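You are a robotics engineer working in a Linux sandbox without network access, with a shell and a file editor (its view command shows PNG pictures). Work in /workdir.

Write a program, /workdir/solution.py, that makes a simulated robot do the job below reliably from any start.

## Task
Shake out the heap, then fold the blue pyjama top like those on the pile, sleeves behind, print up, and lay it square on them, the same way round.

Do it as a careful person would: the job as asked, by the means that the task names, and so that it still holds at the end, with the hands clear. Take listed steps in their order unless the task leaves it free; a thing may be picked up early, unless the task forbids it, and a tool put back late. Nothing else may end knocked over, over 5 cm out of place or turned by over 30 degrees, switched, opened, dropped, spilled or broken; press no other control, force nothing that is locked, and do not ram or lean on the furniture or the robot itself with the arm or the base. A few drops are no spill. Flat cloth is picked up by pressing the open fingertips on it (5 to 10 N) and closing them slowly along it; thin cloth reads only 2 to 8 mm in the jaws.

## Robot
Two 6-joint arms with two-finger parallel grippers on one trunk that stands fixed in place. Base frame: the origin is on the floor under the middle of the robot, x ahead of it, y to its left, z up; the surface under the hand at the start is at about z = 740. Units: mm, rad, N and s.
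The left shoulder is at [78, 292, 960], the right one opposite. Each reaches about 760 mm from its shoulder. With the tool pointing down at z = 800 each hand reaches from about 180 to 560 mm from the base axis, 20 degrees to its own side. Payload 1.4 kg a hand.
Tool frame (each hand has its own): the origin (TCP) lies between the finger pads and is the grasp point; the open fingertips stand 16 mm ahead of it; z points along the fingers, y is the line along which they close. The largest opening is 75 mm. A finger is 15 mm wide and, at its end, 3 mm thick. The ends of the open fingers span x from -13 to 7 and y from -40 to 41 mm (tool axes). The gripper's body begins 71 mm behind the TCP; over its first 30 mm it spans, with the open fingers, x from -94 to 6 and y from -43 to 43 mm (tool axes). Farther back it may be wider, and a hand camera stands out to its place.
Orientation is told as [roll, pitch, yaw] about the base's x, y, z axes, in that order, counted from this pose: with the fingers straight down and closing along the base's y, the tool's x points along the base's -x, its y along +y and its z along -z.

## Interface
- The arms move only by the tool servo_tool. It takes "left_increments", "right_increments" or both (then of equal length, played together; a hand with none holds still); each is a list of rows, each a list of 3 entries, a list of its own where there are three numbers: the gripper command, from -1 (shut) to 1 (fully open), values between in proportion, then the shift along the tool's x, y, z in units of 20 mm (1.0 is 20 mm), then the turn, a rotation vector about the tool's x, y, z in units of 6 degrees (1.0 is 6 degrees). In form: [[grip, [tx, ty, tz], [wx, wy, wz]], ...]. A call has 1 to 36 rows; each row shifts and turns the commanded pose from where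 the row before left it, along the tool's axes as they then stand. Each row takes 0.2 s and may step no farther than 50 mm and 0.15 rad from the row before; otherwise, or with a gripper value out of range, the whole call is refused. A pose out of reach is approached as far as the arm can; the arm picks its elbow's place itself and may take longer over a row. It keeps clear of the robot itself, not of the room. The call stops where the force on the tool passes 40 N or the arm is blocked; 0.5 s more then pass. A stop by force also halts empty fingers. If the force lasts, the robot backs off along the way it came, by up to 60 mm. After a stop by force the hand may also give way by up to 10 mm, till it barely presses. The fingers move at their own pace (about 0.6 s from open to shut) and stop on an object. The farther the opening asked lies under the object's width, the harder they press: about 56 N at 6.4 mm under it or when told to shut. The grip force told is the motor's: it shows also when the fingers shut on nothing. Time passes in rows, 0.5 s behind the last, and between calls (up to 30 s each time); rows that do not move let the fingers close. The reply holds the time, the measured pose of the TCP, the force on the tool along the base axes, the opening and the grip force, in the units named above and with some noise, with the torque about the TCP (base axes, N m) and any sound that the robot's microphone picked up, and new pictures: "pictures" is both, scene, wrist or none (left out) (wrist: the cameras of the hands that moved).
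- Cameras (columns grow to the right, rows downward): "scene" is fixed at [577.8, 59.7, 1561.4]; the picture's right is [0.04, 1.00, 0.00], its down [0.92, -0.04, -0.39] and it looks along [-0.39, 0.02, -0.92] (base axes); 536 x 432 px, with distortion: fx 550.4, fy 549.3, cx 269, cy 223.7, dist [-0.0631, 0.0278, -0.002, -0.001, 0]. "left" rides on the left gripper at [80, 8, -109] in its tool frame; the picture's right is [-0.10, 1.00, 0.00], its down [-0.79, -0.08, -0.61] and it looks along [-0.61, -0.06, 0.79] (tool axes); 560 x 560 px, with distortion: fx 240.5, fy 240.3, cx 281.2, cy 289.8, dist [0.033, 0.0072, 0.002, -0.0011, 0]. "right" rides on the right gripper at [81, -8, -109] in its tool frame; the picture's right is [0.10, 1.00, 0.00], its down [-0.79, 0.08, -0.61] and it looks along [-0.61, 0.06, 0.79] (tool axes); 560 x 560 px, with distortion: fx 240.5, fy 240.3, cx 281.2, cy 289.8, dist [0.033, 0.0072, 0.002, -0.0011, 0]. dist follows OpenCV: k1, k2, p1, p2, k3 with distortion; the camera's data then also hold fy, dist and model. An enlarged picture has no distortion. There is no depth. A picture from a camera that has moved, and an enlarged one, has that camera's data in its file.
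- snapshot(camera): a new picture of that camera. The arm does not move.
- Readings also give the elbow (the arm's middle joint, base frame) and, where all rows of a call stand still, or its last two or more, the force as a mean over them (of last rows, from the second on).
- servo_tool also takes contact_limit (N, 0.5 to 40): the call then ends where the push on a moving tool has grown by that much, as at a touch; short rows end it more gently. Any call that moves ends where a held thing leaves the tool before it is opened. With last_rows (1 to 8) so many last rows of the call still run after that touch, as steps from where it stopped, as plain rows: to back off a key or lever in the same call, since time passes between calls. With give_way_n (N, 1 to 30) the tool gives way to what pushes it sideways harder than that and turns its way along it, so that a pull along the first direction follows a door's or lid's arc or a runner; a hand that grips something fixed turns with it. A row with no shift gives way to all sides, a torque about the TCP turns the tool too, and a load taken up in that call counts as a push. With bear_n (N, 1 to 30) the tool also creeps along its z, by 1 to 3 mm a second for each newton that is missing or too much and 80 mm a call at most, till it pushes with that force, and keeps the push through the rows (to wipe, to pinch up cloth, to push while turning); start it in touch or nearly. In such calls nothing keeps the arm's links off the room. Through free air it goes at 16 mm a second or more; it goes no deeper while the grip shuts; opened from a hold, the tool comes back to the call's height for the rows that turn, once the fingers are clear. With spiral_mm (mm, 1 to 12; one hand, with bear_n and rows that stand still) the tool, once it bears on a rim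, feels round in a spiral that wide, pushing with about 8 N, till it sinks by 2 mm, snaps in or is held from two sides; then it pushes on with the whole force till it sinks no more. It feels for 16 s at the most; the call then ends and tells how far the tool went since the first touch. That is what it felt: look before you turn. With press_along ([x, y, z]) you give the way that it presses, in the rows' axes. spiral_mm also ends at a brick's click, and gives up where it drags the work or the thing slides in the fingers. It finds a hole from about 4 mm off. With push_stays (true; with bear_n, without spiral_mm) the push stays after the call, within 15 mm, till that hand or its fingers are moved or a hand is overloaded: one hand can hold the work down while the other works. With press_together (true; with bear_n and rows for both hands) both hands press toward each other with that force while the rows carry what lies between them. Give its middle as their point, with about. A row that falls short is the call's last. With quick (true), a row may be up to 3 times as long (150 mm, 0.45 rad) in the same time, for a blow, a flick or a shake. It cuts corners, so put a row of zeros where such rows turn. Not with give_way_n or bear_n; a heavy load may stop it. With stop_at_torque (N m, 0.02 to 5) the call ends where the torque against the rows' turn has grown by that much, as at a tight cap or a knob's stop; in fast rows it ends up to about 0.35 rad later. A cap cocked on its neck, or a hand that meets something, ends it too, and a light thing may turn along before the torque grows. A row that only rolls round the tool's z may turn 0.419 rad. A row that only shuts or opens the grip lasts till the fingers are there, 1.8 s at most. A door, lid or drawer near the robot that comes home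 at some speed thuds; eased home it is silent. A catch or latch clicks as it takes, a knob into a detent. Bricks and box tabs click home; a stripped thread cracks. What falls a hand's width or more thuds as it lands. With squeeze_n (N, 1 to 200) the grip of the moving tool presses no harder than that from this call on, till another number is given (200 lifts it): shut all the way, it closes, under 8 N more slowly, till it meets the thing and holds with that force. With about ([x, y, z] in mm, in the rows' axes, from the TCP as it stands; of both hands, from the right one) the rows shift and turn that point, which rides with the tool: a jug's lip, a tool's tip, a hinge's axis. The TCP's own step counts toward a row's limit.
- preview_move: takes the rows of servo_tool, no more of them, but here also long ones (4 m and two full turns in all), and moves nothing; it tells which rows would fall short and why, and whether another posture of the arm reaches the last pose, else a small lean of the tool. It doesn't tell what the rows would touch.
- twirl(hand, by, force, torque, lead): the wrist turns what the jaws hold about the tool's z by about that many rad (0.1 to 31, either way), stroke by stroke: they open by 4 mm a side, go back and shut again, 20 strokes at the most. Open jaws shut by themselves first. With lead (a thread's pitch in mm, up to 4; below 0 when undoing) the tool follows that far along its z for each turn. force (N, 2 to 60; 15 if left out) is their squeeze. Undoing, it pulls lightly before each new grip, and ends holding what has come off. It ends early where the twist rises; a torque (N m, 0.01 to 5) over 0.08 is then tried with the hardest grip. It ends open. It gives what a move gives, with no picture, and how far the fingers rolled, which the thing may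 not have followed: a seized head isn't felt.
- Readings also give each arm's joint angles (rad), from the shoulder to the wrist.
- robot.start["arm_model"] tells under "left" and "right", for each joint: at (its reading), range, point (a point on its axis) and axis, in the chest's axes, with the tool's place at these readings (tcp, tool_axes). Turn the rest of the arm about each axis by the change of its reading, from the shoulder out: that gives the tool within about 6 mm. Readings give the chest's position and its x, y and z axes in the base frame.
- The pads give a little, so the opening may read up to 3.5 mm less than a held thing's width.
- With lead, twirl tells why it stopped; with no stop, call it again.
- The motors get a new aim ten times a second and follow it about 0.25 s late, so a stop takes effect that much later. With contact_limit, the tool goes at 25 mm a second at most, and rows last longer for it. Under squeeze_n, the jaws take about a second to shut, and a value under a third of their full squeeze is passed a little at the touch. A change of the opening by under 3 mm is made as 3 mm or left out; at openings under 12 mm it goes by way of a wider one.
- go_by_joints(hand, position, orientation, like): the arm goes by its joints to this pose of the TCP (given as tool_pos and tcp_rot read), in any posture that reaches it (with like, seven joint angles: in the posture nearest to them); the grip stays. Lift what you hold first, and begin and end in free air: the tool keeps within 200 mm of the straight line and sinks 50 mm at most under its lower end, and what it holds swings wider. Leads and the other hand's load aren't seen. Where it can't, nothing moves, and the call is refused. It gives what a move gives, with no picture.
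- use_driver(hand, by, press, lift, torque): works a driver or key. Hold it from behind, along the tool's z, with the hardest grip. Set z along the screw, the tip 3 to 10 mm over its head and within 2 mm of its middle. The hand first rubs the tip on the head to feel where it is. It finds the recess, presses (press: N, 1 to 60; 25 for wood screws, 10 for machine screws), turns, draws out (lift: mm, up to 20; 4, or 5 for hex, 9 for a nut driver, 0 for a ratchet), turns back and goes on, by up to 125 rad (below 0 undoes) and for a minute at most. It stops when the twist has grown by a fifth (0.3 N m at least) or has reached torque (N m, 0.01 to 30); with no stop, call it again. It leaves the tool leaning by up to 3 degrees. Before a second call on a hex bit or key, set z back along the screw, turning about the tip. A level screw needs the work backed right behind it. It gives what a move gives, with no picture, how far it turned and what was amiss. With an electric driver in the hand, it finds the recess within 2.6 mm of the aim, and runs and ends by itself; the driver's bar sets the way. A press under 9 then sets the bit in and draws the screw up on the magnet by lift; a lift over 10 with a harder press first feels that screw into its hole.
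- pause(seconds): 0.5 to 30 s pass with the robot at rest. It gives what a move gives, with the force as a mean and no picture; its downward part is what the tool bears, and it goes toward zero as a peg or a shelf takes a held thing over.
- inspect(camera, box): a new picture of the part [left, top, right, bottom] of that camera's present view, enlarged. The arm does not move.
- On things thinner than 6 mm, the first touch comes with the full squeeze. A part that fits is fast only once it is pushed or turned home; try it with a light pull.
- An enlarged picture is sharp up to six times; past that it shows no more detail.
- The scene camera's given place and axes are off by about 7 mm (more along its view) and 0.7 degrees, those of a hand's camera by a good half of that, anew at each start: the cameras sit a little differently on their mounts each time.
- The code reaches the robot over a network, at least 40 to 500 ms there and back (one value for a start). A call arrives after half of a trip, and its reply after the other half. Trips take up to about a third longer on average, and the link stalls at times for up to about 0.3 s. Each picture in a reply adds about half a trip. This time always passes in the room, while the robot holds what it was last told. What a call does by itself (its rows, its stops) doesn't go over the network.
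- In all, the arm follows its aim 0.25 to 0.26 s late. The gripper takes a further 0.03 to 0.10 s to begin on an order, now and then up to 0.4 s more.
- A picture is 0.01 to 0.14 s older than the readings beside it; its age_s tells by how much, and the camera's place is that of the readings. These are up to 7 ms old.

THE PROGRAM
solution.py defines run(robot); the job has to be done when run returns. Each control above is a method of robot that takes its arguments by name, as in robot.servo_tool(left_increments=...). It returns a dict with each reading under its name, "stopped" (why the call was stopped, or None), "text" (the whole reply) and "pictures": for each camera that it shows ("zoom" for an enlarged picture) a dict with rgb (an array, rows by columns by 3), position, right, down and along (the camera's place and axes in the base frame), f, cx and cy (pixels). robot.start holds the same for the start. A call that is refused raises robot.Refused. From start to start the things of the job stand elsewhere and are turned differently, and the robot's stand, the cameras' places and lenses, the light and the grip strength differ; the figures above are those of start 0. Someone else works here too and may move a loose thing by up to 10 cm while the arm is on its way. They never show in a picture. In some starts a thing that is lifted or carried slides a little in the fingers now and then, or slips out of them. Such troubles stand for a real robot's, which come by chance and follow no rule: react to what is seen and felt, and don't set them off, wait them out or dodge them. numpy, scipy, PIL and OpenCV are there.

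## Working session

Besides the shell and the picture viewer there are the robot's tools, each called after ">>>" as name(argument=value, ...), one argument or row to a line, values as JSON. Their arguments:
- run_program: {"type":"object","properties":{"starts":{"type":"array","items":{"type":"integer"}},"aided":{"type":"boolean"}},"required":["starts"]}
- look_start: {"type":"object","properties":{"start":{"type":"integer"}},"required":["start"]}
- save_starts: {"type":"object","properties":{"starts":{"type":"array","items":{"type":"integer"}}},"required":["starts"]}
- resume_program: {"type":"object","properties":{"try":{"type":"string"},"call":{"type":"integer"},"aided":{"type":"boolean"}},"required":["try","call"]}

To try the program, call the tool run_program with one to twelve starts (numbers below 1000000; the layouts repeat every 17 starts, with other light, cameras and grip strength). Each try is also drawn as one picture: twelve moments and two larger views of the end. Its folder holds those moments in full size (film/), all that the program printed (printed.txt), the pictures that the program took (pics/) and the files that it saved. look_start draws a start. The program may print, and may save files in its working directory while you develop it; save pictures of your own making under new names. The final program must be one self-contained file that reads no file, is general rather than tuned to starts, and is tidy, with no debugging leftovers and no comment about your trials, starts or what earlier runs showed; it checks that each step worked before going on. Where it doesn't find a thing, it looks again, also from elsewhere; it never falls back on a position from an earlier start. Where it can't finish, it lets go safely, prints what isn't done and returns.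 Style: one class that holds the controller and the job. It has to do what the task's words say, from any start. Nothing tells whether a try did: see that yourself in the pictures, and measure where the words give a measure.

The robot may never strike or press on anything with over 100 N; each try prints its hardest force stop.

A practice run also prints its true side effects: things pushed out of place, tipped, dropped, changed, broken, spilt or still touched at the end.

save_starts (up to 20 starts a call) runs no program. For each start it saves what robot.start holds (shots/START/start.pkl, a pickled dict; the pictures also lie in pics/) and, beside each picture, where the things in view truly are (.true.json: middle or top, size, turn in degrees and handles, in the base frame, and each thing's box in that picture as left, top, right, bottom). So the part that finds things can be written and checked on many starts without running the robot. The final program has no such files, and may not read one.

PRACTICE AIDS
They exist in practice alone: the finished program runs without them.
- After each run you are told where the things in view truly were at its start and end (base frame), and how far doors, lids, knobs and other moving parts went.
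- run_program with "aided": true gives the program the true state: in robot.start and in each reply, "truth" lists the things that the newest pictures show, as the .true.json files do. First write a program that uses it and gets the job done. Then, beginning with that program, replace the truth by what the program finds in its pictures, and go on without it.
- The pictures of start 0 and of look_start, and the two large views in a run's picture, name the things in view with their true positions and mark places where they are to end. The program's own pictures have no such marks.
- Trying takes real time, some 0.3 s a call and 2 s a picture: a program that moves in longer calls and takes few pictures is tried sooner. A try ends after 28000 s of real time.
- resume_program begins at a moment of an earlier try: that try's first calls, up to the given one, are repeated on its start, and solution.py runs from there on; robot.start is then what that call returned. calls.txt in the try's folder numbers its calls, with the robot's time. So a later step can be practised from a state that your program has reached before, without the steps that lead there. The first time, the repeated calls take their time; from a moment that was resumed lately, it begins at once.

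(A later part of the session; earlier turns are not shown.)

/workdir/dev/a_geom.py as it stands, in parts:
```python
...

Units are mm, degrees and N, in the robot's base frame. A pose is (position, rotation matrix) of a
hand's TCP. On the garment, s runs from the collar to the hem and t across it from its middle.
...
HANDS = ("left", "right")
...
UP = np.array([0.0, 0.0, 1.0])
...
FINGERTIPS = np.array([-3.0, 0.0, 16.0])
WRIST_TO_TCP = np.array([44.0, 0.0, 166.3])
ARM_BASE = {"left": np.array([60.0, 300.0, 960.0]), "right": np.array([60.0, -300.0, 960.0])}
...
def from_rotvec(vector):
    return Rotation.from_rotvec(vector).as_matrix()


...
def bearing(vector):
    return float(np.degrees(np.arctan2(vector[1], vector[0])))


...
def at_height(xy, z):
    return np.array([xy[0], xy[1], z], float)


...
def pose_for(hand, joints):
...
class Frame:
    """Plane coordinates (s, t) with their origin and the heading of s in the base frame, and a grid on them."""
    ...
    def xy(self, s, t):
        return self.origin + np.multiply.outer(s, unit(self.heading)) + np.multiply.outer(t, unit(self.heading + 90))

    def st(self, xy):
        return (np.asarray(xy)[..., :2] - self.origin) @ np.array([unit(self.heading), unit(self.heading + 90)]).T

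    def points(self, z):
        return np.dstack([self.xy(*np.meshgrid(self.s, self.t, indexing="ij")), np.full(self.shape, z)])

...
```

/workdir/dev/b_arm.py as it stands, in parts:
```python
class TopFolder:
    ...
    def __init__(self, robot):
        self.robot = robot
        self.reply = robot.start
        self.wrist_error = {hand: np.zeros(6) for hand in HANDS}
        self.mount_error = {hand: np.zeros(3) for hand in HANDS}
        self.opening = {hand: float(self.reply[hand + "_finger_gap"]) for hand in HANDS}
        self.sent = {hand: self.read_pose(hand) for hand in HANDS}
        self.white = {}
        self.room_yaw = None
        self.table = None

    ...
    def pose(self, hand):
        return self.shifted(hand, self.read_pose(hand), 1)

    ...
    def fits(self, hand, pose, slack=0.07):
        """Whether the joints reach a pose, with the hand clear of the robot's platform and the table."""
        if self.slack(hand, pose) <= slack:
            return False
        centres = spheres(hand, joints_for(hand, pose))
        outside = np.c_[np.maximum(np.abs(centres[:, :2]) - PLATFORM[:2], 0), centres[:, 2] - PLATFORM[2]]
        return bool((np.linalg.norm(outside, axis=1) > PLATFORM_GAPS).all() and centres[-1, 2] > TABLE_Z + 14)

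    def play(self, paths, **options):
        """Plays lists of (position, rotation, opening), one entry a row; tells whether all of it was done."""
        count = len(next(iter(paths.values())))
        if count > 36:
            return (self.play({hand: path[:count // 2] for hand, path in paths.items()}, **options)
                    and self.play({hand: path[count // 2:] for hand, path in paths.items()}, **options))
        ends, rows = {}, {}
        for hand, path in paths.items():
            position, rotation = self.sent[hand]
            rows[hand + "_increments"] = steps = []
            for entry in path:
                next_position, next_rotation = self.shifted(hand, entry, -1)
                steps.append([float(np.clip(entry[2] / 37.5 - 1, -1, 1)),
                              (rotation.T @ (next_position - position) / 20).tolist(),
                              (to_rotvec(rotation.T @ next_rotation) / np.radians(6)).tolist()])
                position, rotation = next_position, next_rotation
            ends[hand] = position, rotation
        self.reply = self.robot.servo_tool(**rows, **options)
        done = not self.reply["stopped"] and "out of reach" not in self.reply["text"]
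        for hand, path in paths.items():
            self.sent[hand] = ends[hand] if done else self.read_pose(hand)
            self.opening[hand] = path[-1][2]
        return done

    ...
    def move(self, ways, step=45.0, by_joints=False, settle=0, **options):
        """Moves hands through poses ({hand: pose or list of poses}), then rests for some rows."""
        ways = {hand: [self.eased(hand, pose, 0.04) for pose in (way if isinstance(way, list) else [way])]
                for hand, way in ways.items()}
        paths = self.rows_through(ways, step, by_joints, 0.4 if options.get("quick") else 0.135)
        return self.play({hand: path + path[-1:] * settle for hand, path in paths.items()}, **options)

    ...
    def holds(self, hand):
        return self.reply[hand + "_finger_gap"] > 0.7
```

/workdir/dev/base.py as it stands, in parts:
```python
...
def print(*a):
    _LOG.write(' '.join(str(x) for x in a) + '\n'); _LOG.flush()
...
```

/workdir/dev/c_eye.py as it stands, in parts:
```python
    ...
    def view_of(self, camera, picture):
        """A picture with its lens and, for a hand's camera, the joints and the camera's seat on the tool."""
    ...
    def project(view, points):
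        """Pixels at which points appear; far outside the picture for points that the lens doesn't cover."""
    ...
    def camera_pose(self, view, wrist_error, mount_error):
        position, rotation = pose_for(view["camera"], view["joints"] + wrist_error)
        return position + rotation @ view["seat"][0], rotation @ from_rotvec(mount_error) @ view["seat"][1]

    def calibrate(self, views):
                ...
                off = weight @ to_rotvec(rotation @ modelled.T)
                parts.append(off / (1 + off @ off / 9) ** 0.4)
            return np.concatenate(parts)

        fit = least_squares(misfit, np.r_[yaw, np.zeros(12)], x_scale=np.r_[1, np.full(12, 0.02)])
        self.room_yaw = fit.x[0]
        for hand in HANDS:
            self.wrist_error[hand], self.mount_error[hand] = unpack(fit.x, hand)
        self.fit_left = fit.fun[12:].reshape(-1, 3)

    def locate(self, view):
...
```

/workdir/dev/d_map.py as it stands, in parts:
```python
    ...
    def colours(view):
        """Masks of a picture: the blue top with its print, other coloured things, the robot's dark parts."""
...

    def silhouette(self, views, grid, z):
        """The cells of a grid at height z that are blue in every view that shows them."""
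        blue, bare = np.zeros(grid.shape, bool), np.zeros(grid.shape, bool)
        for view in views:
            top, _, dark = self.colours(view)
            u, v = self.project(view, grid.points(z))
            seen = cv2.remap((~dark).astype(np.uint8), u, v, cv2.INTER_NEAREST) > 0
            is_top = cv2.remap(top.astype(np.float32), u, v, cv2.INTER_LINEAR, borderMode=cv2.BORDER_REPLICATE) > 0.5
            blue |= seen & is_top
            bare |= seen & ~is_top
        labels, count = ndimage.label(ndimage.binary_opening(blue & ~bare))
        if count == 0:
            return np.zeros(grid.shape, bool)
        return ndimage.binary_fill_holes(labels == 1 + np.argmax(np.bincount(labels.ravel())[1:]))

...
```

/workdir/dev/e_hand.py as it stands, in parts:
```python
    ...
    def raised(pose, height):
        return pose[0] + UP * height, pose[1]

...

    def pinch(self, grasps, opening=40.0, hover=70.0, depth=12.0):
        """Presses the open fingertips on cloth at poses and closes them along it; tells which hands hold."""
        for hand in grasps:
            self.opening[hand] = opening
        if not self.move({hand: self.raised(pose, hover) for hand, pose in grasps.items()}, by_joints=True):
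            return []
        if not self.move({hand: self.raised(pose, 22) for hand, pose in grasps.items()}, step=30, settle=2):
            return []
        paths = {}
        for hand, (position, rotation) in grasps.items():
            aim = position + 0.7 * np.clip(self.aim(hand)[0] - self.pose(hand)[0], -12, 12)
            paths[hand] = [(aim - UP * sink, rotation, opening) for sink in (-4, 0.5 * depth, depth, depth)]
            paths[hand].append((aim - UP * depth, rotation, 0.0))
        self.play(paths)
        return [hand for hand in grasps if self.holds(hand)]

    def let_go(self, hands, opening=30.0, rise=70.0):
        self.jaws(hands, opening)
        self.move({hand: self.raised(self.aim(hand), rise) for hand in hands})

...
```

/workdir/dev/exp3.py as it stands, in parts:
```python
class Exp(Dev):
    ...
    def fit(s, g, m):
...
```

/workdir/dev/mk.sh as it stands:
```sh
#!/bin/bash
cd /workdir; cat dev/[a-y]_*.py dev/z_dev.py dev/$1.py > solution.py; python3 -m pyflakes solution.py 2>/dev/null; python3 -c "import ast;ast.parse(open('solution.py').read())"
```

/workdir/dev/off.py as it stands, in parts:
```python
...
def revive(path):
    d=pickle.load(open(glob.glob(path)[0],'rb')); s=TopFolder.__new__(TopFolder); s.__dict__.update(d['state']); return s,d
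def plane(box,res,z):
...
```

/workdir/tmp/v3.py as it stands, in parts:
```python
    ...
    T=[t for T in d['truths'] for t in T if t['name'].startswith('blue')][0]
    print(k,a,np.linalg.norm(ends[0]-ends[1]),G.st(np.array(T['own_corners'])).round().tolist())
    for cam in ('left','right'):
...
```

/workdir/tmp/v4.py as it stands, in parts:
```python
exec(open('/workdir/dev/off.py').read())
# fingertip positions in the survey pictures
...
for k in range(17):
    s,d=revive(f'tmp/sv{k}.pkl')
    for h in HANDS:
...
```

View /workdir/tmp/b.png

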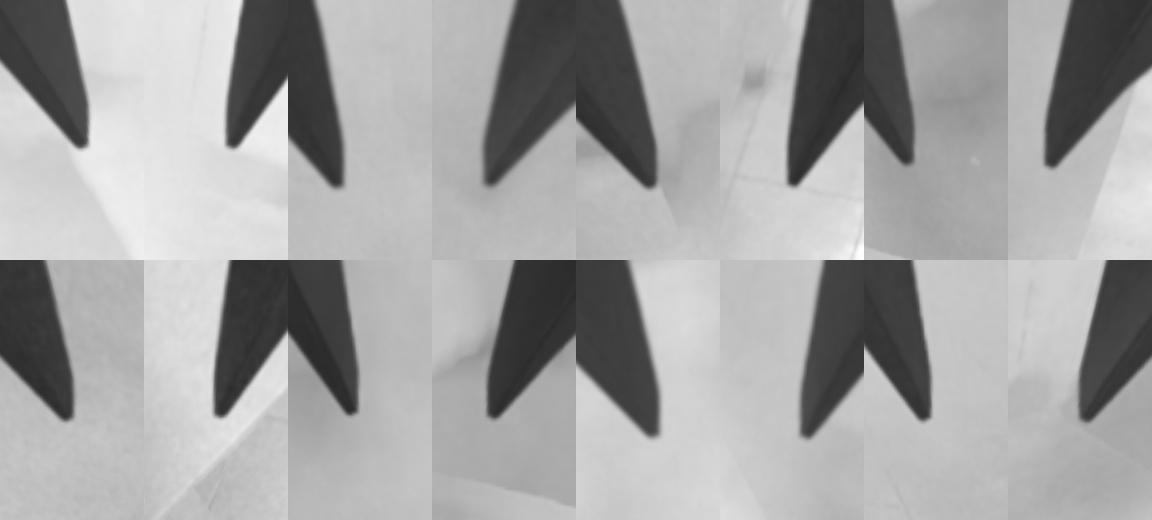

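```bash
cd /workdir; python3 - <<'E'
a=open('dev/a_geom.py').read()
a=a.replace('''WRIST_TO_TCP =''','''OPEN_TIP = np.array([5.1, 39.6, 16.0])
WRIST_TO_TCP =''')
open('dev/a_geom.py','w').write(a)
b=open('dev/b_arm.py').read()
b=b.replace('''        self.opening = {''','''        self.seat_error = {hand: np.zeros(3) for hand in HANDS}
        self.opening = {''')
open('dev/b_arm.py','w').write(b)
c=open('dev/c_eye.py').read()
c=c.replace('''        return position + rotation @ view["seat"][0], rotation @ from_rotvec(mount_error) @ view["seat"][1]
''','''        seat = view["seat"][0] + self.seat_error[view["camera"]]
        return position + rotation @ seat, rotation @ from_rotvec(mount_error) @ view["seat"][1]

    def seat_camera(self, hand, views):
        """Finds where a camera truly sits on its hand from where the open fingertips show in its views."""
        views = [view for view in views if view["camera"] == hand]
        grey = np.max([cv2.GaussianBlur(view["rgb"].mean(axis=2), (0, 0), 0.6) for view in views], axis=0)
        seat, rotation = views[0]["seat"]
        on_tool = dict(views[0], position=seat, rotation=from_rotvec(self.mount_error[hand]) @ rotation)
        tips = []
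        for side in (-1, 1):
            grid = Frame((0, side * OPEN_TIP[1]), 0, (-35, 30), (-18, 18), 0.25)
            patch = cv2.remap(grey, *self.project(on_tool, grid.points(OPEN_TIP[2])), cv2.INTER_LINEAR)
            finger = grid.cells(patch <= (np.percentile(patch, 3) + np.percentile(patch, 80)) / 2)
            tips.append(at_height(grid.xy(*finger[finger[:, 0] > finger[:, 0].max() - 2].mean(axis=0)), OPEN_TIP[2]))
        scale = 2 * OPEN_TIP[1] / np.linalg.norm(tips[1] - tips[0])
        error = OPEN_TIP * (1, 0, 1) - scale * (np.mean(tips, axis=0) - seat) - seat
        if np.linalg.norm(error) < 20:
            self.seat_error[hand] = error
''')
c=c.replace('''        self.fit_left = fit.fun[12:].reshape(-1, 3)
''','''            self.seat_camera(hand, views)
''')
open('dev/c_eye.py','w').write(c)
d=open('dev/d_map.py').read()
d=d.replace('''    def silhouette(self, views, grid, z):''','''    def blue_cells(self, view, grid, z):
        """Which cells of a grid at height z a view shows, and which of them are blue."""
        top, _, dark = self.colours(view)
        u, v = self.project(view, grid.points(z))
        seen = cv2.remap((~dark).astype(np.uint8), u, v, cv2.INTER_NEAREST) > 0
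        return seen, cv2.remap(top.astype(np.float32), u, v, cv2.INTER_LINEAR, borderMode=cv2.BORDER_REPLICATE) > 0.5

    def outline_shift(self, view, outline, point):
        """How far an outline (grid, mask, z) lies off near a point in a close view, and how well it then fits."""
        grid, mask, z = outline
        patch = Frame(point, 0, (-40, 40), (-40, 40), 1.0)
        seen, blue = self.blue_cells(view, patch, z)
        wider = Frame(point, 0, (-64, 64), (-64, 64), 1.0)
        cells = (grid.st(wider.points(z)) - (grid.s[0], grid.t[0])) / grid.cell
        known = ndimage.map_coordinates(mask.astype(np.float32), cells.transpose(2, 0, 1), order=1)
        weight = seen * np.exp(-np.add.outer(patch.s ** 2, patch.t ** 2) / (2 * 22 ** 2))
        if weight.sum() < 300:
            return np.zeros(2), 1.0
        match = cv2.matchTemplate(2 * known - 1, (weight * (2 * blue - 1) / weight.sum()).astype(np.float32), cv2.TM_CCORR)
        shifts = np.stack(np.meshgrid(*[np.arange(24, -25, -1.0)] * 2, indexing="ij"), axis=-1)
        best = np.unravel_index(np.argmax(match - 1.5e-4 * (shifts ** 2).sum(axis=2)), match.shape)
        return shifts[best], float(match[best])

    def silhouette(self, views, grid, z):''')
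d=d.replace('''            top, _, dark = self.colours(view)
            u, v = self.project(view, grid.points(z))
            seen = cv2.remap((~dark).astype(np.uint8), u, v, cv2.INTER_NEAREST) > 0
            is_top = cv2.remap(top.astype(np.float32), u, v, cv2.INTER_LINEAR, borderMode=cv2.BORDER_REPLICATE) > 0.5
''','''            seen, is_top = self.blue_cells(view, grid, z)
''')
open('dev/d_map.py','w').write(d)
e=open('dev/e_hand.py').read()
i=e.index('    def pinch('); j=e.index('    def let_go(')
e=e[:i]+'''    def close_view(self, hand):
        view = self.view_of(hand, self.reply["pictures"][hand])
        view["position"], view["rotation"] = self.camera_pose(view, self.wrist_error[hand], self.mount_error[hand])
        return view

    def pinch(self, grasps, outline, opening=40.0, hover=70.0, depth=12.0):
        """Presses the open fingertips on cloth and closes them along it, after a close look at its outline.

        Gives, for each hand that holds cloth, the shift by which the look corrected its place.
        """
        for hand in grasps:
            self.opening[hand] = opening
        if not self.move({hand: self.raised(pose, hover) for hand, pose in grasps.items()},
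                         by_joints=True, settle=1, pictures="wrist"):
            return {}
        shifts, above = {}, {}
        for hand, (position, rotation) in grasps.items():
            shifts[hand], match = self.outline_shift(self.close_view(hand), outline, position + rotation @ FINGERTIPS)
            above[hand] = position + at_height(shifts[hand], 22), rotation
            self.note("shift", hand, shifts[hand], round(match, 2))
        if not self.move(above, step=30, settle=2):
            return {}
        paths = {}
        for hand in grasps:
            position, rotation = self.aim(hand)
            aim = position + 0.7 * np.clip(position - self.pose(hand)[0], -12, 12) - UP * 22
            paths[hand] = [(aim - UP * sink, rotation, opening) for sink in (-4, 0.5 * depth, depth, depth)]
            paths[hand].append((aim - UP * depth, rotation, 0.0))
        self.play(paths)
        return {hand: shifts[hand] for hand in grasps if self.holds(hand)}

'''+e[j:]
open('dev/e_hand.py','w').write(e)
z=open('dev/z_dev.py').read()
z=z.replace("    def play(s","    note = log\n    def play(s")
open('dev/z_dev.py','w').write(z)
o=open('dev/off.py').read()
o=o.replace("s.__dict__.update(d['state']);","s.seat_error={h:np.zeros(3) for h in HANDS}; s.__dict__.update(d['state']);")
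open('dev/off.py','w').write(o)
E
cat > tmp/v5.py <<'E'
exec(open('/workdir/dev/off.py').read())
# does the seat calibration improve agreement with truth? compare cuff tips per camera
R=[]
for k in range(17):
    s,d=revive(f'tmp/sv{k}.pkl'); views=[v for v in d['views'] if v['camera']!='scene']
    T=np.array([t for T in d['truths'] for t in T if t['name'].startswith('blue')][0]['own_corners'])[:,:2]; a=bearing(T[3]-T[2]); G=Frame((T[2]+T[3])/2,a-90,(-150,150),(-170,170),1); row=[]
    for cal in (0,1):
        if cal:
            for h in HANDS: s.seat_camera(h,views)
        for h,sg in zip(HANDS,(1,-1)):
            v=dict(views[-2+HANDS.index(h)]); v['position']=v['position']+pose_for(h,v['joints']+s.wrist_error[h])[1]@s.seat_error[h]
            P=G.cells(s.silhouette([v],G,742)); P=P[abs(P[:,0])<25]; q=sg*P[:,1]-0.3*P[:,0]*(sg<0); row+=list(P[q>q.max()-2].mean(0))
    R.append(row); print(k,np.array(row),s.seat_error['left'],s.seat_error['right'])
print(np.median(R,0),np.median(abs(R-np.median(R,0)),0)*1.48)
E
OMP_NUM_THREADS=1 python3 tmp/v5.py
# true template of the flat shirt
cat > tmp/v6.py <<'E'
exec(open('/workdir/dev/off.py').read())
for k in (13,14,3):
    s,d=revive(f'runs/015_start{k}/02_flat.pkl'); F=Frame(*d['frame']); g=Frame(F.origin,F.heading,(-100,500),(-350,350),1)
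    for v in d['views']:
        P=g.cells(s.silhouette([v],g,743)); print(k,v['camera'],'w',[(a,int(np.ptp(P[P[:,0]==a,1]))) for a in range(-20,400,30) if (P[:,0]==a).any()],'len',[(b,int(P[P[:,1]==b,0].min()),int(P[P[:,1]==b,0].max())) for b in range(-160,161,40) if (P[:,1]==b).any()],P[:,0].min())
E
OMP_NUM_THREADS=1 python3 tmp/v6.py
```

```text
13 left w [(-20, 125), (10, 266), (40, 373), (70, 454), (100, 444), (130, 407), (160, 310), (190, 308), (220, 305), (250, 304), (280, 303), (310, 301), (340, 295), (370, 291)] len [(-160, 21, 142), (-120, 1, 398), (-80, -17, 390), (-40, -23, 392), (0, -15, 389), (40, -29, 388), (80, -6, 383), (120, 9, 391), (160, 26, 141)] -31
13 right w [(-20, 134), (10, 281), (40, 384), (70, 449), (100, 447), (130, 413), (160, 313), (190, 311), (220, 311), (250, 310), (280, 310), (310, 306), (340, 303), (370, 297)] len [(-160, 15, 267), (-120, -2, 401), (-80, -25, 390), (-40, -20, 390), (0, -21, 388), (40, -22, 385), (80, -8, 382), (120, 7, 387), (160, 24, 139)] -36
14 left w [(-20, 162), (10, 282), (40, 364), (70, 383), (100, 405), (130, 377), (160, 319), (190, 320), (220, 320), (250, 319), (280, 320), (310, 318), (340, 308), (370, 302)] len [(-160, 22, 328), (-120, -1, 402), (-80, -19, 394), (-40, -28, 395), (0, -27, 392), (40, -39, 391), (80, -21, 388), (120, -2, 405), (160, 23, 137)] -42
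14 right w [(-20, 173), (10, 289), (40, 345), (70, 393), (100, 392), (130, 353), (160, 313), (190, 315), (220, 315), (250, 316), (280, 316), (310, 312), (340, 303), (370, 295)] len [(-160, 30, 284), (-120, -3, 393), (-80, -23, 384), (-40, -31, 384), (0, -32, 382), (40, -44, 381), (80, -22, 381), (120, -4, 389), (160, 18, 134)] -45
3 left w [(-20, 173), (10, 303), (40, 403), (70, 427), (100, 406), (130, 370), (160, 310), (190, 309), (220, 307), (250, 304), (280, 301), (310, 298), (340, 293), (370, 291)] len [(-160, 19, 136), (-120, -2, 388), (-80, -24, 385), (-40, -33, 387), (0, -33, 390), (40, -45, 389), (80, -21, 385), (120, -5, 399), (160, 10, 155)] -45
3 right w [(-20, 139), (10, 264), (40, 372), (70, 421), (100, 398), (130, 379), (160, 310), (190, 307), (220, 306), (250, 305), (280, 308), (310, 306), (340, 296), (370, 287)] len [(-160, 25, 339), (-120, 0, 404), (-80, -32, 397), (-40, -22, 397), (0, -25, 400), (40, -23, 395), (80, -7, 396), (120, 9, 409), (160, 25, 143)] -35Traceback (most recent call last):
  File "/workdir/tmp/v5.py", line 12, in <module>
    P=G.cells(s.silhouette([v],G,742)); P=P[abs(P[:,0])<25]; q=sg*P[:,1]-0.3*P[:,0]*(sg<0); row+=list(P[q>q.max()-2].mean(0))
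                                                                                                          ~~~~~^^
    return umr_maximum(a, axis, None, out, keepdims, initial, where)
ValueError: zero-size array to reduction operation maximum which has no identity
```

```bash
cd /workdir; sed -i 's/P=P\[abs(P\[:,0\])<25\]; /P=P[abs(P[:,0])<25]; P=P if len(P) else np.zeros((1,2)); /' tmp/v5.py; OMP_NUM_THREADS=1 python3 tmp/v5.py 2>&1 | tail -19;  python3 -c "
exec(open('/workdir/dev/off.py').read())
s,d=revive('tmp/sv0.pkl'); print([(v['camera'],v['position'].round()) for v in d['views']])"
```

```text
0 [   0.     0.    13.1 -121.6    0.     0.    15.5 -126.8] [ 2.3 -2.5  1.5] [-6.1  4.3  3.3]
1 [   0.     0.    19.5 -111.1    0.     0.    23.5 -106. ] [-4.4 -0.3 -0.9] [ 0.6  7.1 -1. ]
2 [   0.     0.    -0.3 -124.1    0.     0.    -2.3 -120.1] [-1.2  0.3  2.4] [ 3.8  2.1 -1.2]
3 [   0.     0.     6.  -121.4    0.     0.     2.7 -120.3] [-4.8 -2.2  3.2] [-1.7  0.   6.7]
4 [   0.     0.     5.8 -140.5    0.     0.    10.5 -139.4] [-2.   4.6  6.7] [ 3.9  1.3 -5.9]
5 [   0.     0.    -2.4 -112.2    0.     0.    -1.6 -110.9] [-2.2  0.3  1.3] [-0.2  1.8  3.6]
6 [   0.     0.    11.2 -127.6    0.     0.    11.9 -128.5] [0.2 6.2 0.1] [-1.7  0.6  1.8]
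7 [   0.     0.    -3.5 -112.1    0.     0.    -5.3 -114.2] [-0.5 -1.1  0.7] [ 1.7 -3.8 -4.9]
8 [   0.     0.   -14.2 -119.3    0.     0.   -11.7 -115.5] [-4.4  2.8  5. ] [ 7.2 -1.6 -5.7]
9 [  0.    0.  -22.4 -87.4   0.    0.  -21.6 -84.4] [ 1.8 -2.  -1.7] [ 2.  -3.4 -2.3]
10 [   0.     0.    16.  -130.     0.     0.    19.8 -123.2] [-0.3  0.9 -1.8] [ 6.3  4.6 -0.2]
11 [   0.     0.   -13.  -129.2    0.     0.   -17.4 -120.4] [ 1.   2.8 -1.6] [ 8.6 -3.9 -2.6]
12 [   0.     0.   -11.3 -120.8    0.     0.   -12.  -119.3] [ 0.7  4.1 -3.7] [-0.9  0.9  4.8]
13 [   0.     0.    11.8 -130.2    0.     0.    10.6 -128.4] [-1.1  5.9 -2.1] [ 1.4 -0.6  0.4]
14 [   0.     0.    -5.7 -128.3    0.     0.   -10.  -134.2] [-0.1 -2.8  2.5] [-7.9 -2.2  7.6]
15 [   0.     0.     8.3 -125.8    0.     0.     0.9 -127.6] [ 6.1  3.5 -3.5] [ 0.3 -6.1  3.2]
16 [   0.     0.    12.3 -115.6    0.     0.    16.  -119.1] [ 5.7  0.6 -4.7] [-5.  -1.1  0.9]
[   0.     0.     5.8 -121.6    0.     0.     0.9 -120.3] [ 0.   0.  12.  10.   0.   0.  16.3  9.7]
[('scene', array([ 578.,   60., 1561.])), ('right', array([ 183.,  -67., 1095.])), ('left', array([ 196.,  201., 1139.])), ('scene', array([ 578.,   60., 1561.])), ('right', array([ 140., -267., 1162.])), ('left', array([ 152.,  267., 1161.])), ('scene', array([ 578.,   60., 1561.])), ('right', array([ 291., -306., 1125.])), ('left', array([ 290.,  251., 1119.])), ('scene', array([ 578.,   60., 1561.])), ('right', array([ 153., -507., 1147.])), ('left', array([ 313.,  184., 1136.])), ('scene', array([ 578.,   60., 1561.])), ('right', array([  21., -502., 1148.])), ('left', array([ 186.,  108., 1123.]))]
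```

```bash
cd /workdir; sed -i "s/v=dict(views\[-2+HANDS.index(h)\])/v=dict([v for v in views if v['camera']==h][2 if h=='left' else 1])/" tmp/v5.py; OMP_NUM_THREADS=1 python3 tmp/v5.py 2>&1 | tail -19
```

```text
0 [   9.4  128.2  -15.  -112.1    6.8  126.2   -9.  -108.1] [ 2.3 -2.5  1.5] [-6.1  4.3  3.3]
1 [  0.    0.   23.7 -60.    0.    0.   23.2 -58.8] [-4.4 -0.3 -0.9] [ 0.6  7.1 -1. ]
2 [  -1.8  120.4    2.7 -108.2   -1.9  122.3   -1.3 -110.2] [-1.2  0.3  2.4] [ 3.8  2.1 -1.2]
3 [  23.7   85.3   -4.9 -125.8   23.7   76.3   -5.1 -127.4] [-4.8 -2.2  3.2] [-1.7  0.   6.7]
4 [   1.   115.4   10.8 -131.6    5.   121.2    6.8 -129.1] [-2.   4.6  6.7] [ 3.9  1.3 -5.9]
5 [ -10.1  138.3    5.9 -118.5   -7.7  138.3    4.6 -117.4] [-2.2  0.3  1.3] [-0.2  1.8  3.6]
6 [   4.   117.4    6.6 -113.6    3.   123.4    6.8 -113.2] [0.2 6.2 0.1] [-1.7  0.6  1.8]
7 [   0.9  131.3   -3.8 -104.9    2.1  131.1   -1.8 -107.2] [-0.5 -1.1  0.7] [ 1.7 -3.8 -4.9]
8 [ -19.   130.3   -1.7 -117.5  -13.   132.4   -9.  -116. ] [-4.4  2.8  5. ] [ 7.2 -1.6 -5.7]
9 [   1.3  130.3   -6.  -116.3   -1.3  130.3   -8.7 -118. ] [ 1.8 -2.  -1.7] [ 2.  -3.4 -2.3]
10 [  14.   118.2   14.5 -120.6   14.3  118.4    7.6 -115.4] [-0.3  0.9 -1.8] [ 6.3  4.6 -0.2]
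11 [  -9.6  119.1   10.3 -121.4  -10.8  121.4   -1.4 -126.1] [ 1.   2.8 -1.6] [ 8.6 -3.9 -2.6]
12 [  -9.   126.2    0.9 -121.9   -8.9  129.3    0.  -121.1] [ 0.7  4.1 -3.7] [-0.9  0.9  4.8]
13 [  12.2  117.2    7.  -120.2   13.5  122.3    3.8 -120.8] [-1.1  5.9 -2.1] [ 1.4 -0.6  0.4]
14 [  -5.1  131.3  -13.4 -119.4   -5.   128.4   -5.4 -123.4] [-0.1 -2.8  2.5] [-7.9 -2.2  7.6]
15 [  12.4  127.3  -22.4 -111.4    5.5  128.4  -21.7 -118.4] [ 6.1  3.5 -3.5] [ 0.3 -6.1  3.2]
16 [   4.8  139.4   -6.2 -116.     2.8  133.4   -2.2 -113. ] [ 5.7  0.6 -4.7] [-5.  -1.1  0.9]
[   1.   126.2    0.9 -117.5    2.1  126.2   -1.4 -117.4] [12.4 10.4 10.2  5.8  7.   7.1  8.8  6.5]
```

```bash
cd /workdir; ls; ls dev; wc -l dev/*.py; cat dev/mk.sh
```

```text
dev
log.txt
pics
runs
shots
solution.py
start0
tmp
a_geom.py
b_arm.py
base.py
c_eye.py
d_map.py
e_hand.py
exp1.py
exp2.py
exp3.py
exp_probe.py
exp_probe2.py
exp_survey.py
fake.py
fitcal.py
fitcal2.py
fitcal3.py
kin.py
manh.py
mk.sh
off.py
sfm.py
show.py
stage.py
vis.py
z_dev.py
  150 dev/a_geom.py
  126 dev/b_arm.py
  189 dev/base.py
  172 dev/c_eye.py
   56 dev/d_map.py
  118 dev/e_hand.py
   53 dev/exp1.py
  107 dev/exp2.py
  109 dev/exp3.py
   27 dev/exp_probe.py
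   29 dev/exp_probe2.py
    7 dev/exp_survey.py
   37 dev/fake.py
   54 dev/fitcal.py
   26 dev/fitcal2.py
   45 dev/fitcal3.py
   48 dev/kin.py
   58 dev/manh.py
   20 dev/off.py
   38 dev/sfm.py
    9 dev/show.py
   19 dev/stage.py
   30 dev/vis.py
   21 dev/z_dev.py
 1548 total
#!/bin/bash
cd /workdir; cat dev/[a-y]_*.py dev/z_dev.py dev/$1.py > solution.py; python3 -m pyflakes solution.py 2>/dev/null; python3 -c "import ast;ast.parse(open('solution.py').read())"
```

```bash
cd /workdir; cat dev/a_geom.py dev/b_arm.py
```

```text
"""Shakes out a crumpled pyjama top, folds it and lays it on the pile of folded ones.

Units are mm, degrees and N, in the robot's base frame. A pose is (position, rotation matrix) of a
hand's TCP. On the garment, s runs from the collar to the hem and t across it from its middle.
"""
import cv2
import numpy as np
from scipy import ndimage
from scipy.optimize import least_squares
from scipy.spatial.transform import Rotation

HANDS = ("left", "right")
TABLE_Z = 740.0
UP = np.array([0.0, 0.0, 1.0])
FINGERS_DOWN = np.diag([-1.0, 1.0, -1.0])
FINGERTIPS = np.array([-3.0, 0.0, 16.0])
OPEN_TIP = np.array([5.1, 39.6, 16.0])
WRIST_TO_TCP = np.array([44.0, 0.0, 166.3])
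ARM_BASE = {"left": np.array([60.0, 300.0, 960.0]), "right": np.array([60.0, -300.0, 960.0])}
SHOULDER, UPPER_ARM, FOREARM, FOREARM_BEND, WRIST = 20.0, 264.0, 252.24, 0.24018, 73.9
JOINT_MIN = np.array([-2.58, -1.535, 0.6, -1.535, 0.035, -2.059])
JOINT_MAX = np.array([2.58, 2.059, 3.054, 1.535, 3.106, 2.059])
MAX_TOUCH_TILT = 45
HAND_SPHERES = np.array([[-44, 0, -166], [-44, 0, -130], [-44, 0, -95], [-32, 0, -65], [-15, 0, -35], [0, 0, 0],
                         [20, 0, -115], [80, 0, -109]], float)
SPHERE_RADII = np.array([45, 45, 56, 60, 60, 52, 50, 35, 25, 15, 25, 25], float)
PLATFORM = np.array([262.0, 494.0, 935.0])
PLATFORM_GAPS = np.array([50, 50, 50, 25, 22, 22, 22, 22, 22, 22, 22, 22], float)


def turn(axis, degrees):
    """Rotation matrix about the x (0), y (1) or z (2) axis."""
    c, s = np.cos(np.radians(degrees)), np.sin(np.radians(degrees))
    i, j = (axis + 1) % 3, (axis + 2) % 3
    matrix = np.eye(3)
    matrix[i, i], matrix[i, j], matrix[j, i], matrix[j, j] = c, -s, s, c
    return matrix


def from_rotvec(vector):
    return Rotation.from_rotvec(vector).as_matrix()


def to_rotvec(matrix):
    return Rotation.from_matrix(matrix).as_rotvec()


def unit(degrees):
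    return np.array([np.cos(np.radians(degrees)), np.sin(np.radians(degrees))])


def bearing(vector):
    return float(np.degrees(np.arctan2(vector[1], vector[0])))


def wrap(degrees, period=360.0):
    return (degrees + period / 2) % period - period / 2


def at_height(xy, z):
    return np.array([xy[0], xy[1], z], float)


def attitude(heading, tilt, spin=0.0):
    """Fingers that lean by tilt toward the heading; at no spin they close across the heading."""
    return turn(2, heading) @ turn(1, -tilt) @ turn(2, spin) @ FINGERS_DOWN


def joints_for(hand, pose):
    """Joint angles (rad) that give a pose, or None if the arm is too short."""
    position, rotation = pose[:2]
    wrist = position - rotation @ WRIST_TO_TCP - ARM_BASE[hand]
    pan = np.arctan2(wrist[1], wrist[0])
    into_plane = turn(2, -np.degrees(pan))
    fingers, wrist = into_plane @ rotation[:, 2], into_plane @ wrist
    side, pitch = np.arcsin(np.clip(fingers[1], -1, 1)), np.arctan2(fingers[0], -fingers[2])
    u, v = wrist[0] - SHOULDER - WRIST * np.sin(pitch), wrist[2] + WRIST * np.cos(pitch)
    span = np.hypot(u, v)
    cosine = (UPPER_ARM ** 2 + span ** 2 - FOREARM ** 2) / (2 * UPPER_ARM * span)
    if abs(cosine) > 1:
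        return None
    upper = np.arctan2(v, u) + np.arccos(cosine)
    fore = np.arctan2(v - UPPER_ARM * np.sin(upper), u - UPPER_ARM * np.cos(upper)) - FOREARM_BEND
    roll = (turn(1, -np.degrees(pitch)) @ turn(0, np.degrees(side))).T @ into_plane @ rotation @ FINGERS_DOWN
    return np.array([pan, np.pi / 2 - upper, upper - fore, np.pi / 2 + fore - pitch, np.pi / 2 + side,
                     np.arctan2(roll[1, 0], roll[0, 0])])


def pose_for(hand, joints):
    upper = np.pi / 2 - joints[1]
    fore = upper - joints[2] + FOREARM_BEND
    pitch = np.pi - joints[1] - joints[2] - joints[3]
    wrist = np.array([SHOULDER + UPPER_ARM * np.cos(upper) + FOREARM * np.cos(fore) + WRIST * np.sin(pitch), 0.0,
                      UPPER_ARM * np.sin(upper) + FOREARM * np.sin(fore) - WRIST * np.cos(pitch)])
    pan = turn(2, np.degrees(joints[0]))
    rotation = (pan @ turn(1, -np.degrees(pitch)) @ turn(0, np.degrees(joints[4]) - 90)
                @ turn(2, np.degrees(joints[5])) @ FINGERS_DOWN)
    return ARM_BASE[hand] + pan @ wrist + rotation @ WRIST_TO_TCP, rotation


def spheres(hand, joints):
    """Centres of the spheres that wrap an arm from its elbow to its fingertips and its camera (the last)."""
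    position, rotation = pose_for(hand, joints)
    upper = np.pi / 2 - joints[1]
    fore = upper - joints[2] + FOREARM_BEND
    lengths = FOREARM * np.array([1 / 3, 2 / 3, 1])
    radii = SHOULDER + UPPER_ARM * np.cos(upper) + lengths * np.cos(fore)
    forearm = ARM_BASE[hand] + np.c_[radii * np.cos(joints[0]), radii * np.sin(joints[0]),
                                     UPPER_ARM * np.sin(upper) + lengths * np.sin(fore)]
    gripper = position + HAND_SPHERES @ rotation.T
    return np.vstack([forearm, (forearm[-1] + gripper[0]) / 2, gripper])


def gap_between(poses):
    """The free space between the two arms at {hand: pose}."""
    left, right = (spheres(hand, joints_for(hand, poses[hand])) for hand in HANDS)
    return float((np.linalg.norm(left[:, None] - right, axis=2) - SPHERE_RADII[:, None] - SPHERE_RADII).min())


def radial_pose(hand, radius, azimuth, z, tilt, spin=0.0):
    return at_height(ARM_BASE[hand][:2] + radius * unit(azimuth), z), attitude(azimuth, tilt, spin)


class Unfinished(Exception):
    """The job cannot go on; the message tells why."""


class Frame:
    """Plane coordinates (s, t) with their origin and the heading of s in the base frame, and a grid on them."""

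    def __init__(self, origin, heading, s_range=(-400, 400), t_range=(-400, 400), cell=2.0):
        self.origin, self.heading, self.cell = np.array(origin[:2], float), heading, cell
        self.s, self.t = np.arange(*s_range, cell), np.arange(*t_range, cell)
        self.shape = len(self.s), len(self.t)

    def xy(self, s, t):
        return self.origin + np.multiply.outer(s, unit(self.heading)) + np.multiply.outer(t, unit(self.heading + 90))

    def st(self, xy):
        return (np.asarray(xy)[..., :2] - self.origin) @ np.array([unit(self.heading), unit(self.heading + 90)]).T

    def points(self, z):
        return np.dstack([self.xy(*np.meshgrid(self.s, self.t, indexing="ij")), np.full(self.shape, z)])

    def cells(self, mask):
        """The (s, t) of a mask's cells."""
        return np.c_[self.s[rows], self.t[columns]]


class TopFolder:
    """The controller of both arms and their cameras, and the folding job."""

    def __init__(self, robot):
        self.robot = robot
        self.reply = robot.start
        self.wrist_error = {hand: np.zeros(6) for hand in HANDS}
        self.mount_error = {hand: np.zeros(3) for hand in HANDS}
        self.seat_error = {hand: np.zeros(3) for hand in HANDS}
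        self.opening = {hand: float(self.reply[hand + "_finger_gap"]) for hand in HANDS}
        self.sent = {hand: self.read_pose(hand) for hand in HANDS}
        self.white = {}
        self.room_yaw = None
        self.table = None

    # ------------------------------------------------------------------ arms

    def read_pose(self, hand):
        rotation = Rotation.from_euler("xyz", self.reply[hand + "_tcp_rot"]).as_matrix() @ FINGERS_DOWN
        return np.array(self.reply[hand + "_tool_pos"], float), rotation

    def shifted(self, hand, pose, sign):
        """Turns a pose as read into the true one (sign 1), or a true one into its reading (sign -1)."""
        joints = joints_for(hand, pose)
        if joints is None:
            return pose[:2]
        return pose_for(hand, joints + sign * self.wrist_error[hand])

    def pose(self, hand):
        return self.shifted(hand, self.read_pose(hand), 1)

    def aim(self, hand):
        return self.shifted(hand, self.sent[hand], 1)

    def slack(self, hand, pose):
        """How far (rad) the tightest joint is from its end at a pose; negative if it is out of reach."""
        joints = joints_for(hand, pose)
        if joints is None:
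            return -1.0
        joints = joints - self.wrist_error[hand]
        return float(min((joints - JOINT_MIN).min(), (JOINT_MAX - joints).min()))

    def fits(self, hand, pose, slack=0.07):
        """Whether the joints reach a pose, with the hand clear of the robot's platform and the table."""
        if self.slack(hand, pose) <= slack:
            return False
        centres = spheres(hand, joints_for(hand, pose))
        outside = np.c_[np.maximum(np.abs(centres[:, :2]) - PLATFORM[:2], 0), centres[:, 2] - PLATFORM[2]]
        return bool((np.linalg.norm(outside, axis=1) > PLATFORM_GAPS).all() and centres[-1, 2] > TABLE_Z + 14)

    def play(self, paths, **options):
        """Plays lists of (position, rotation, opening), one entry a row; tells whether all of it was done."""
        count = len(next(iter(paths.values())))
        if count > 36:
            return (self.play({hand: path[:count // 2] for hand, path in paths.items()}, **options)
                    and self.play({hand: path[count // 2:] for hand, path in paths.items()}, **options))
        ends, rows = {}, {}
        for hand, path in paths.items():
            position, rotation = self.sent[hand]
            rows[hand + "_increments"] = steps = []
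            for entry in path:
                next_position, next_rotation = self.shifted(hand, entry, -1)
                steps.append([float(np.clip(entry[2] / 37.5 - 1, -1, 1)),
                              (rotation.T @ (next_position - position) / 20).tolist(),
                              (to_rotvec(rotation.T @ next_rotation) / np.radians(6)).tolist()])
                position, rotation = next_position, next_rotation
            ends[hand] = position, rotation
        self.reply = self.robot.servo_tool(**rows, **options)
        done = not self.reply["stopped"] and "out of reach" not in self.reply["text"]
        for hand, path in paths.items():
            self.sent[hand] = ends[hand] if done else self.read_pose(hand)
            self.opening[hand] = path[-1][2]
        return done

    def between(self, hand, start, end, count, by_joints):
        shares = np.arange(1, count + 1) / count
        if by_joints:
            first, last = joints_for(hand, start), joints_for(hand, end)
            if first is not None and last is not None:
                return [pose_for(hand, first + (last - first) * share) for share in shares]
        twist = to_rotvec(start[1].T @ end[1])
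        return [self.in_reach(hand, (start[0] + (end[0] - start[0]) * share, start[1] @ from_rotvec(twist * share)))
                for share in shares]

    def in_reach(self, hand, pose):
        """The pose, leant outward just as far as the joints need."""
        outward = self.azimuth(hand, pose[0])
        for lean in sorted(range(-30, 91), key=abs):
            option = pose[0], turn(2, outward) @ turn(1, -lean) @ turn(2, -outward) @ pose[1]
            if self.slack(hand, option) > 0.01:
                return option
        return pose

    def rows_through(self, ways, step, by_joints=False, max_turn=0.135):
        """Cuts equally long lists of poses into rows that the hands can play together."""
        paths = {hand: [] for hand in ways}
        here = {hand: self.aim(hand) for hand in ways}
        for index in range(len(next(iter(ways.values())))):
            count = 1
            while True:
                legs = {hand: self.between(hand, here[hand], ways[hand][index], count, by_joints) for hand in ways}
                need = max(max(np.linalg.norm(b[0] - a[0]) / step, np.linalg.norm(to_rotvec(a[1].T @ b[1])) / max_turn)
                           for hand, leg in legs.items() for a, b in zip([here[hand]] + leg, leg))
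                if need <= 1:
                    break
                if count > 100:
                    raise Unfinished("there is no smooth way to a pose")
                count = max(count + 1, int(count * need))
            for hand, leg in legs.items():
                paths[hand] += [pose + (self.opening[hand],) for pose in leg]
                here[hand] = leg[-1]
        return paths

    def move(self, ways, step=45.0, by_joints=False, settle=0, **options):
        """Moves hands through poses ({hand: pose or list of poses}), then rests for some rows."""
        ways = {hand: [self.eased(hand, pose, 0.04) for pose in (way if isinstance(way, list) else [way])]
                for hand, way in ways.items()}
        paths = self.rows_through(ways, step, by_joints, 0.4 if options.get("quick") else 0.135)
        return self.play({hand: path + path[-1:] * settle for hand, path in paths.items()}, **options)

    def jaws(self, hands, opening):
        return self.play({hand: [self.aim(hand) + (opening,)] for hand in hands})

    def holds(self, hand):
        return self.reply[hand + "_finger_gap"] > 0.7
```

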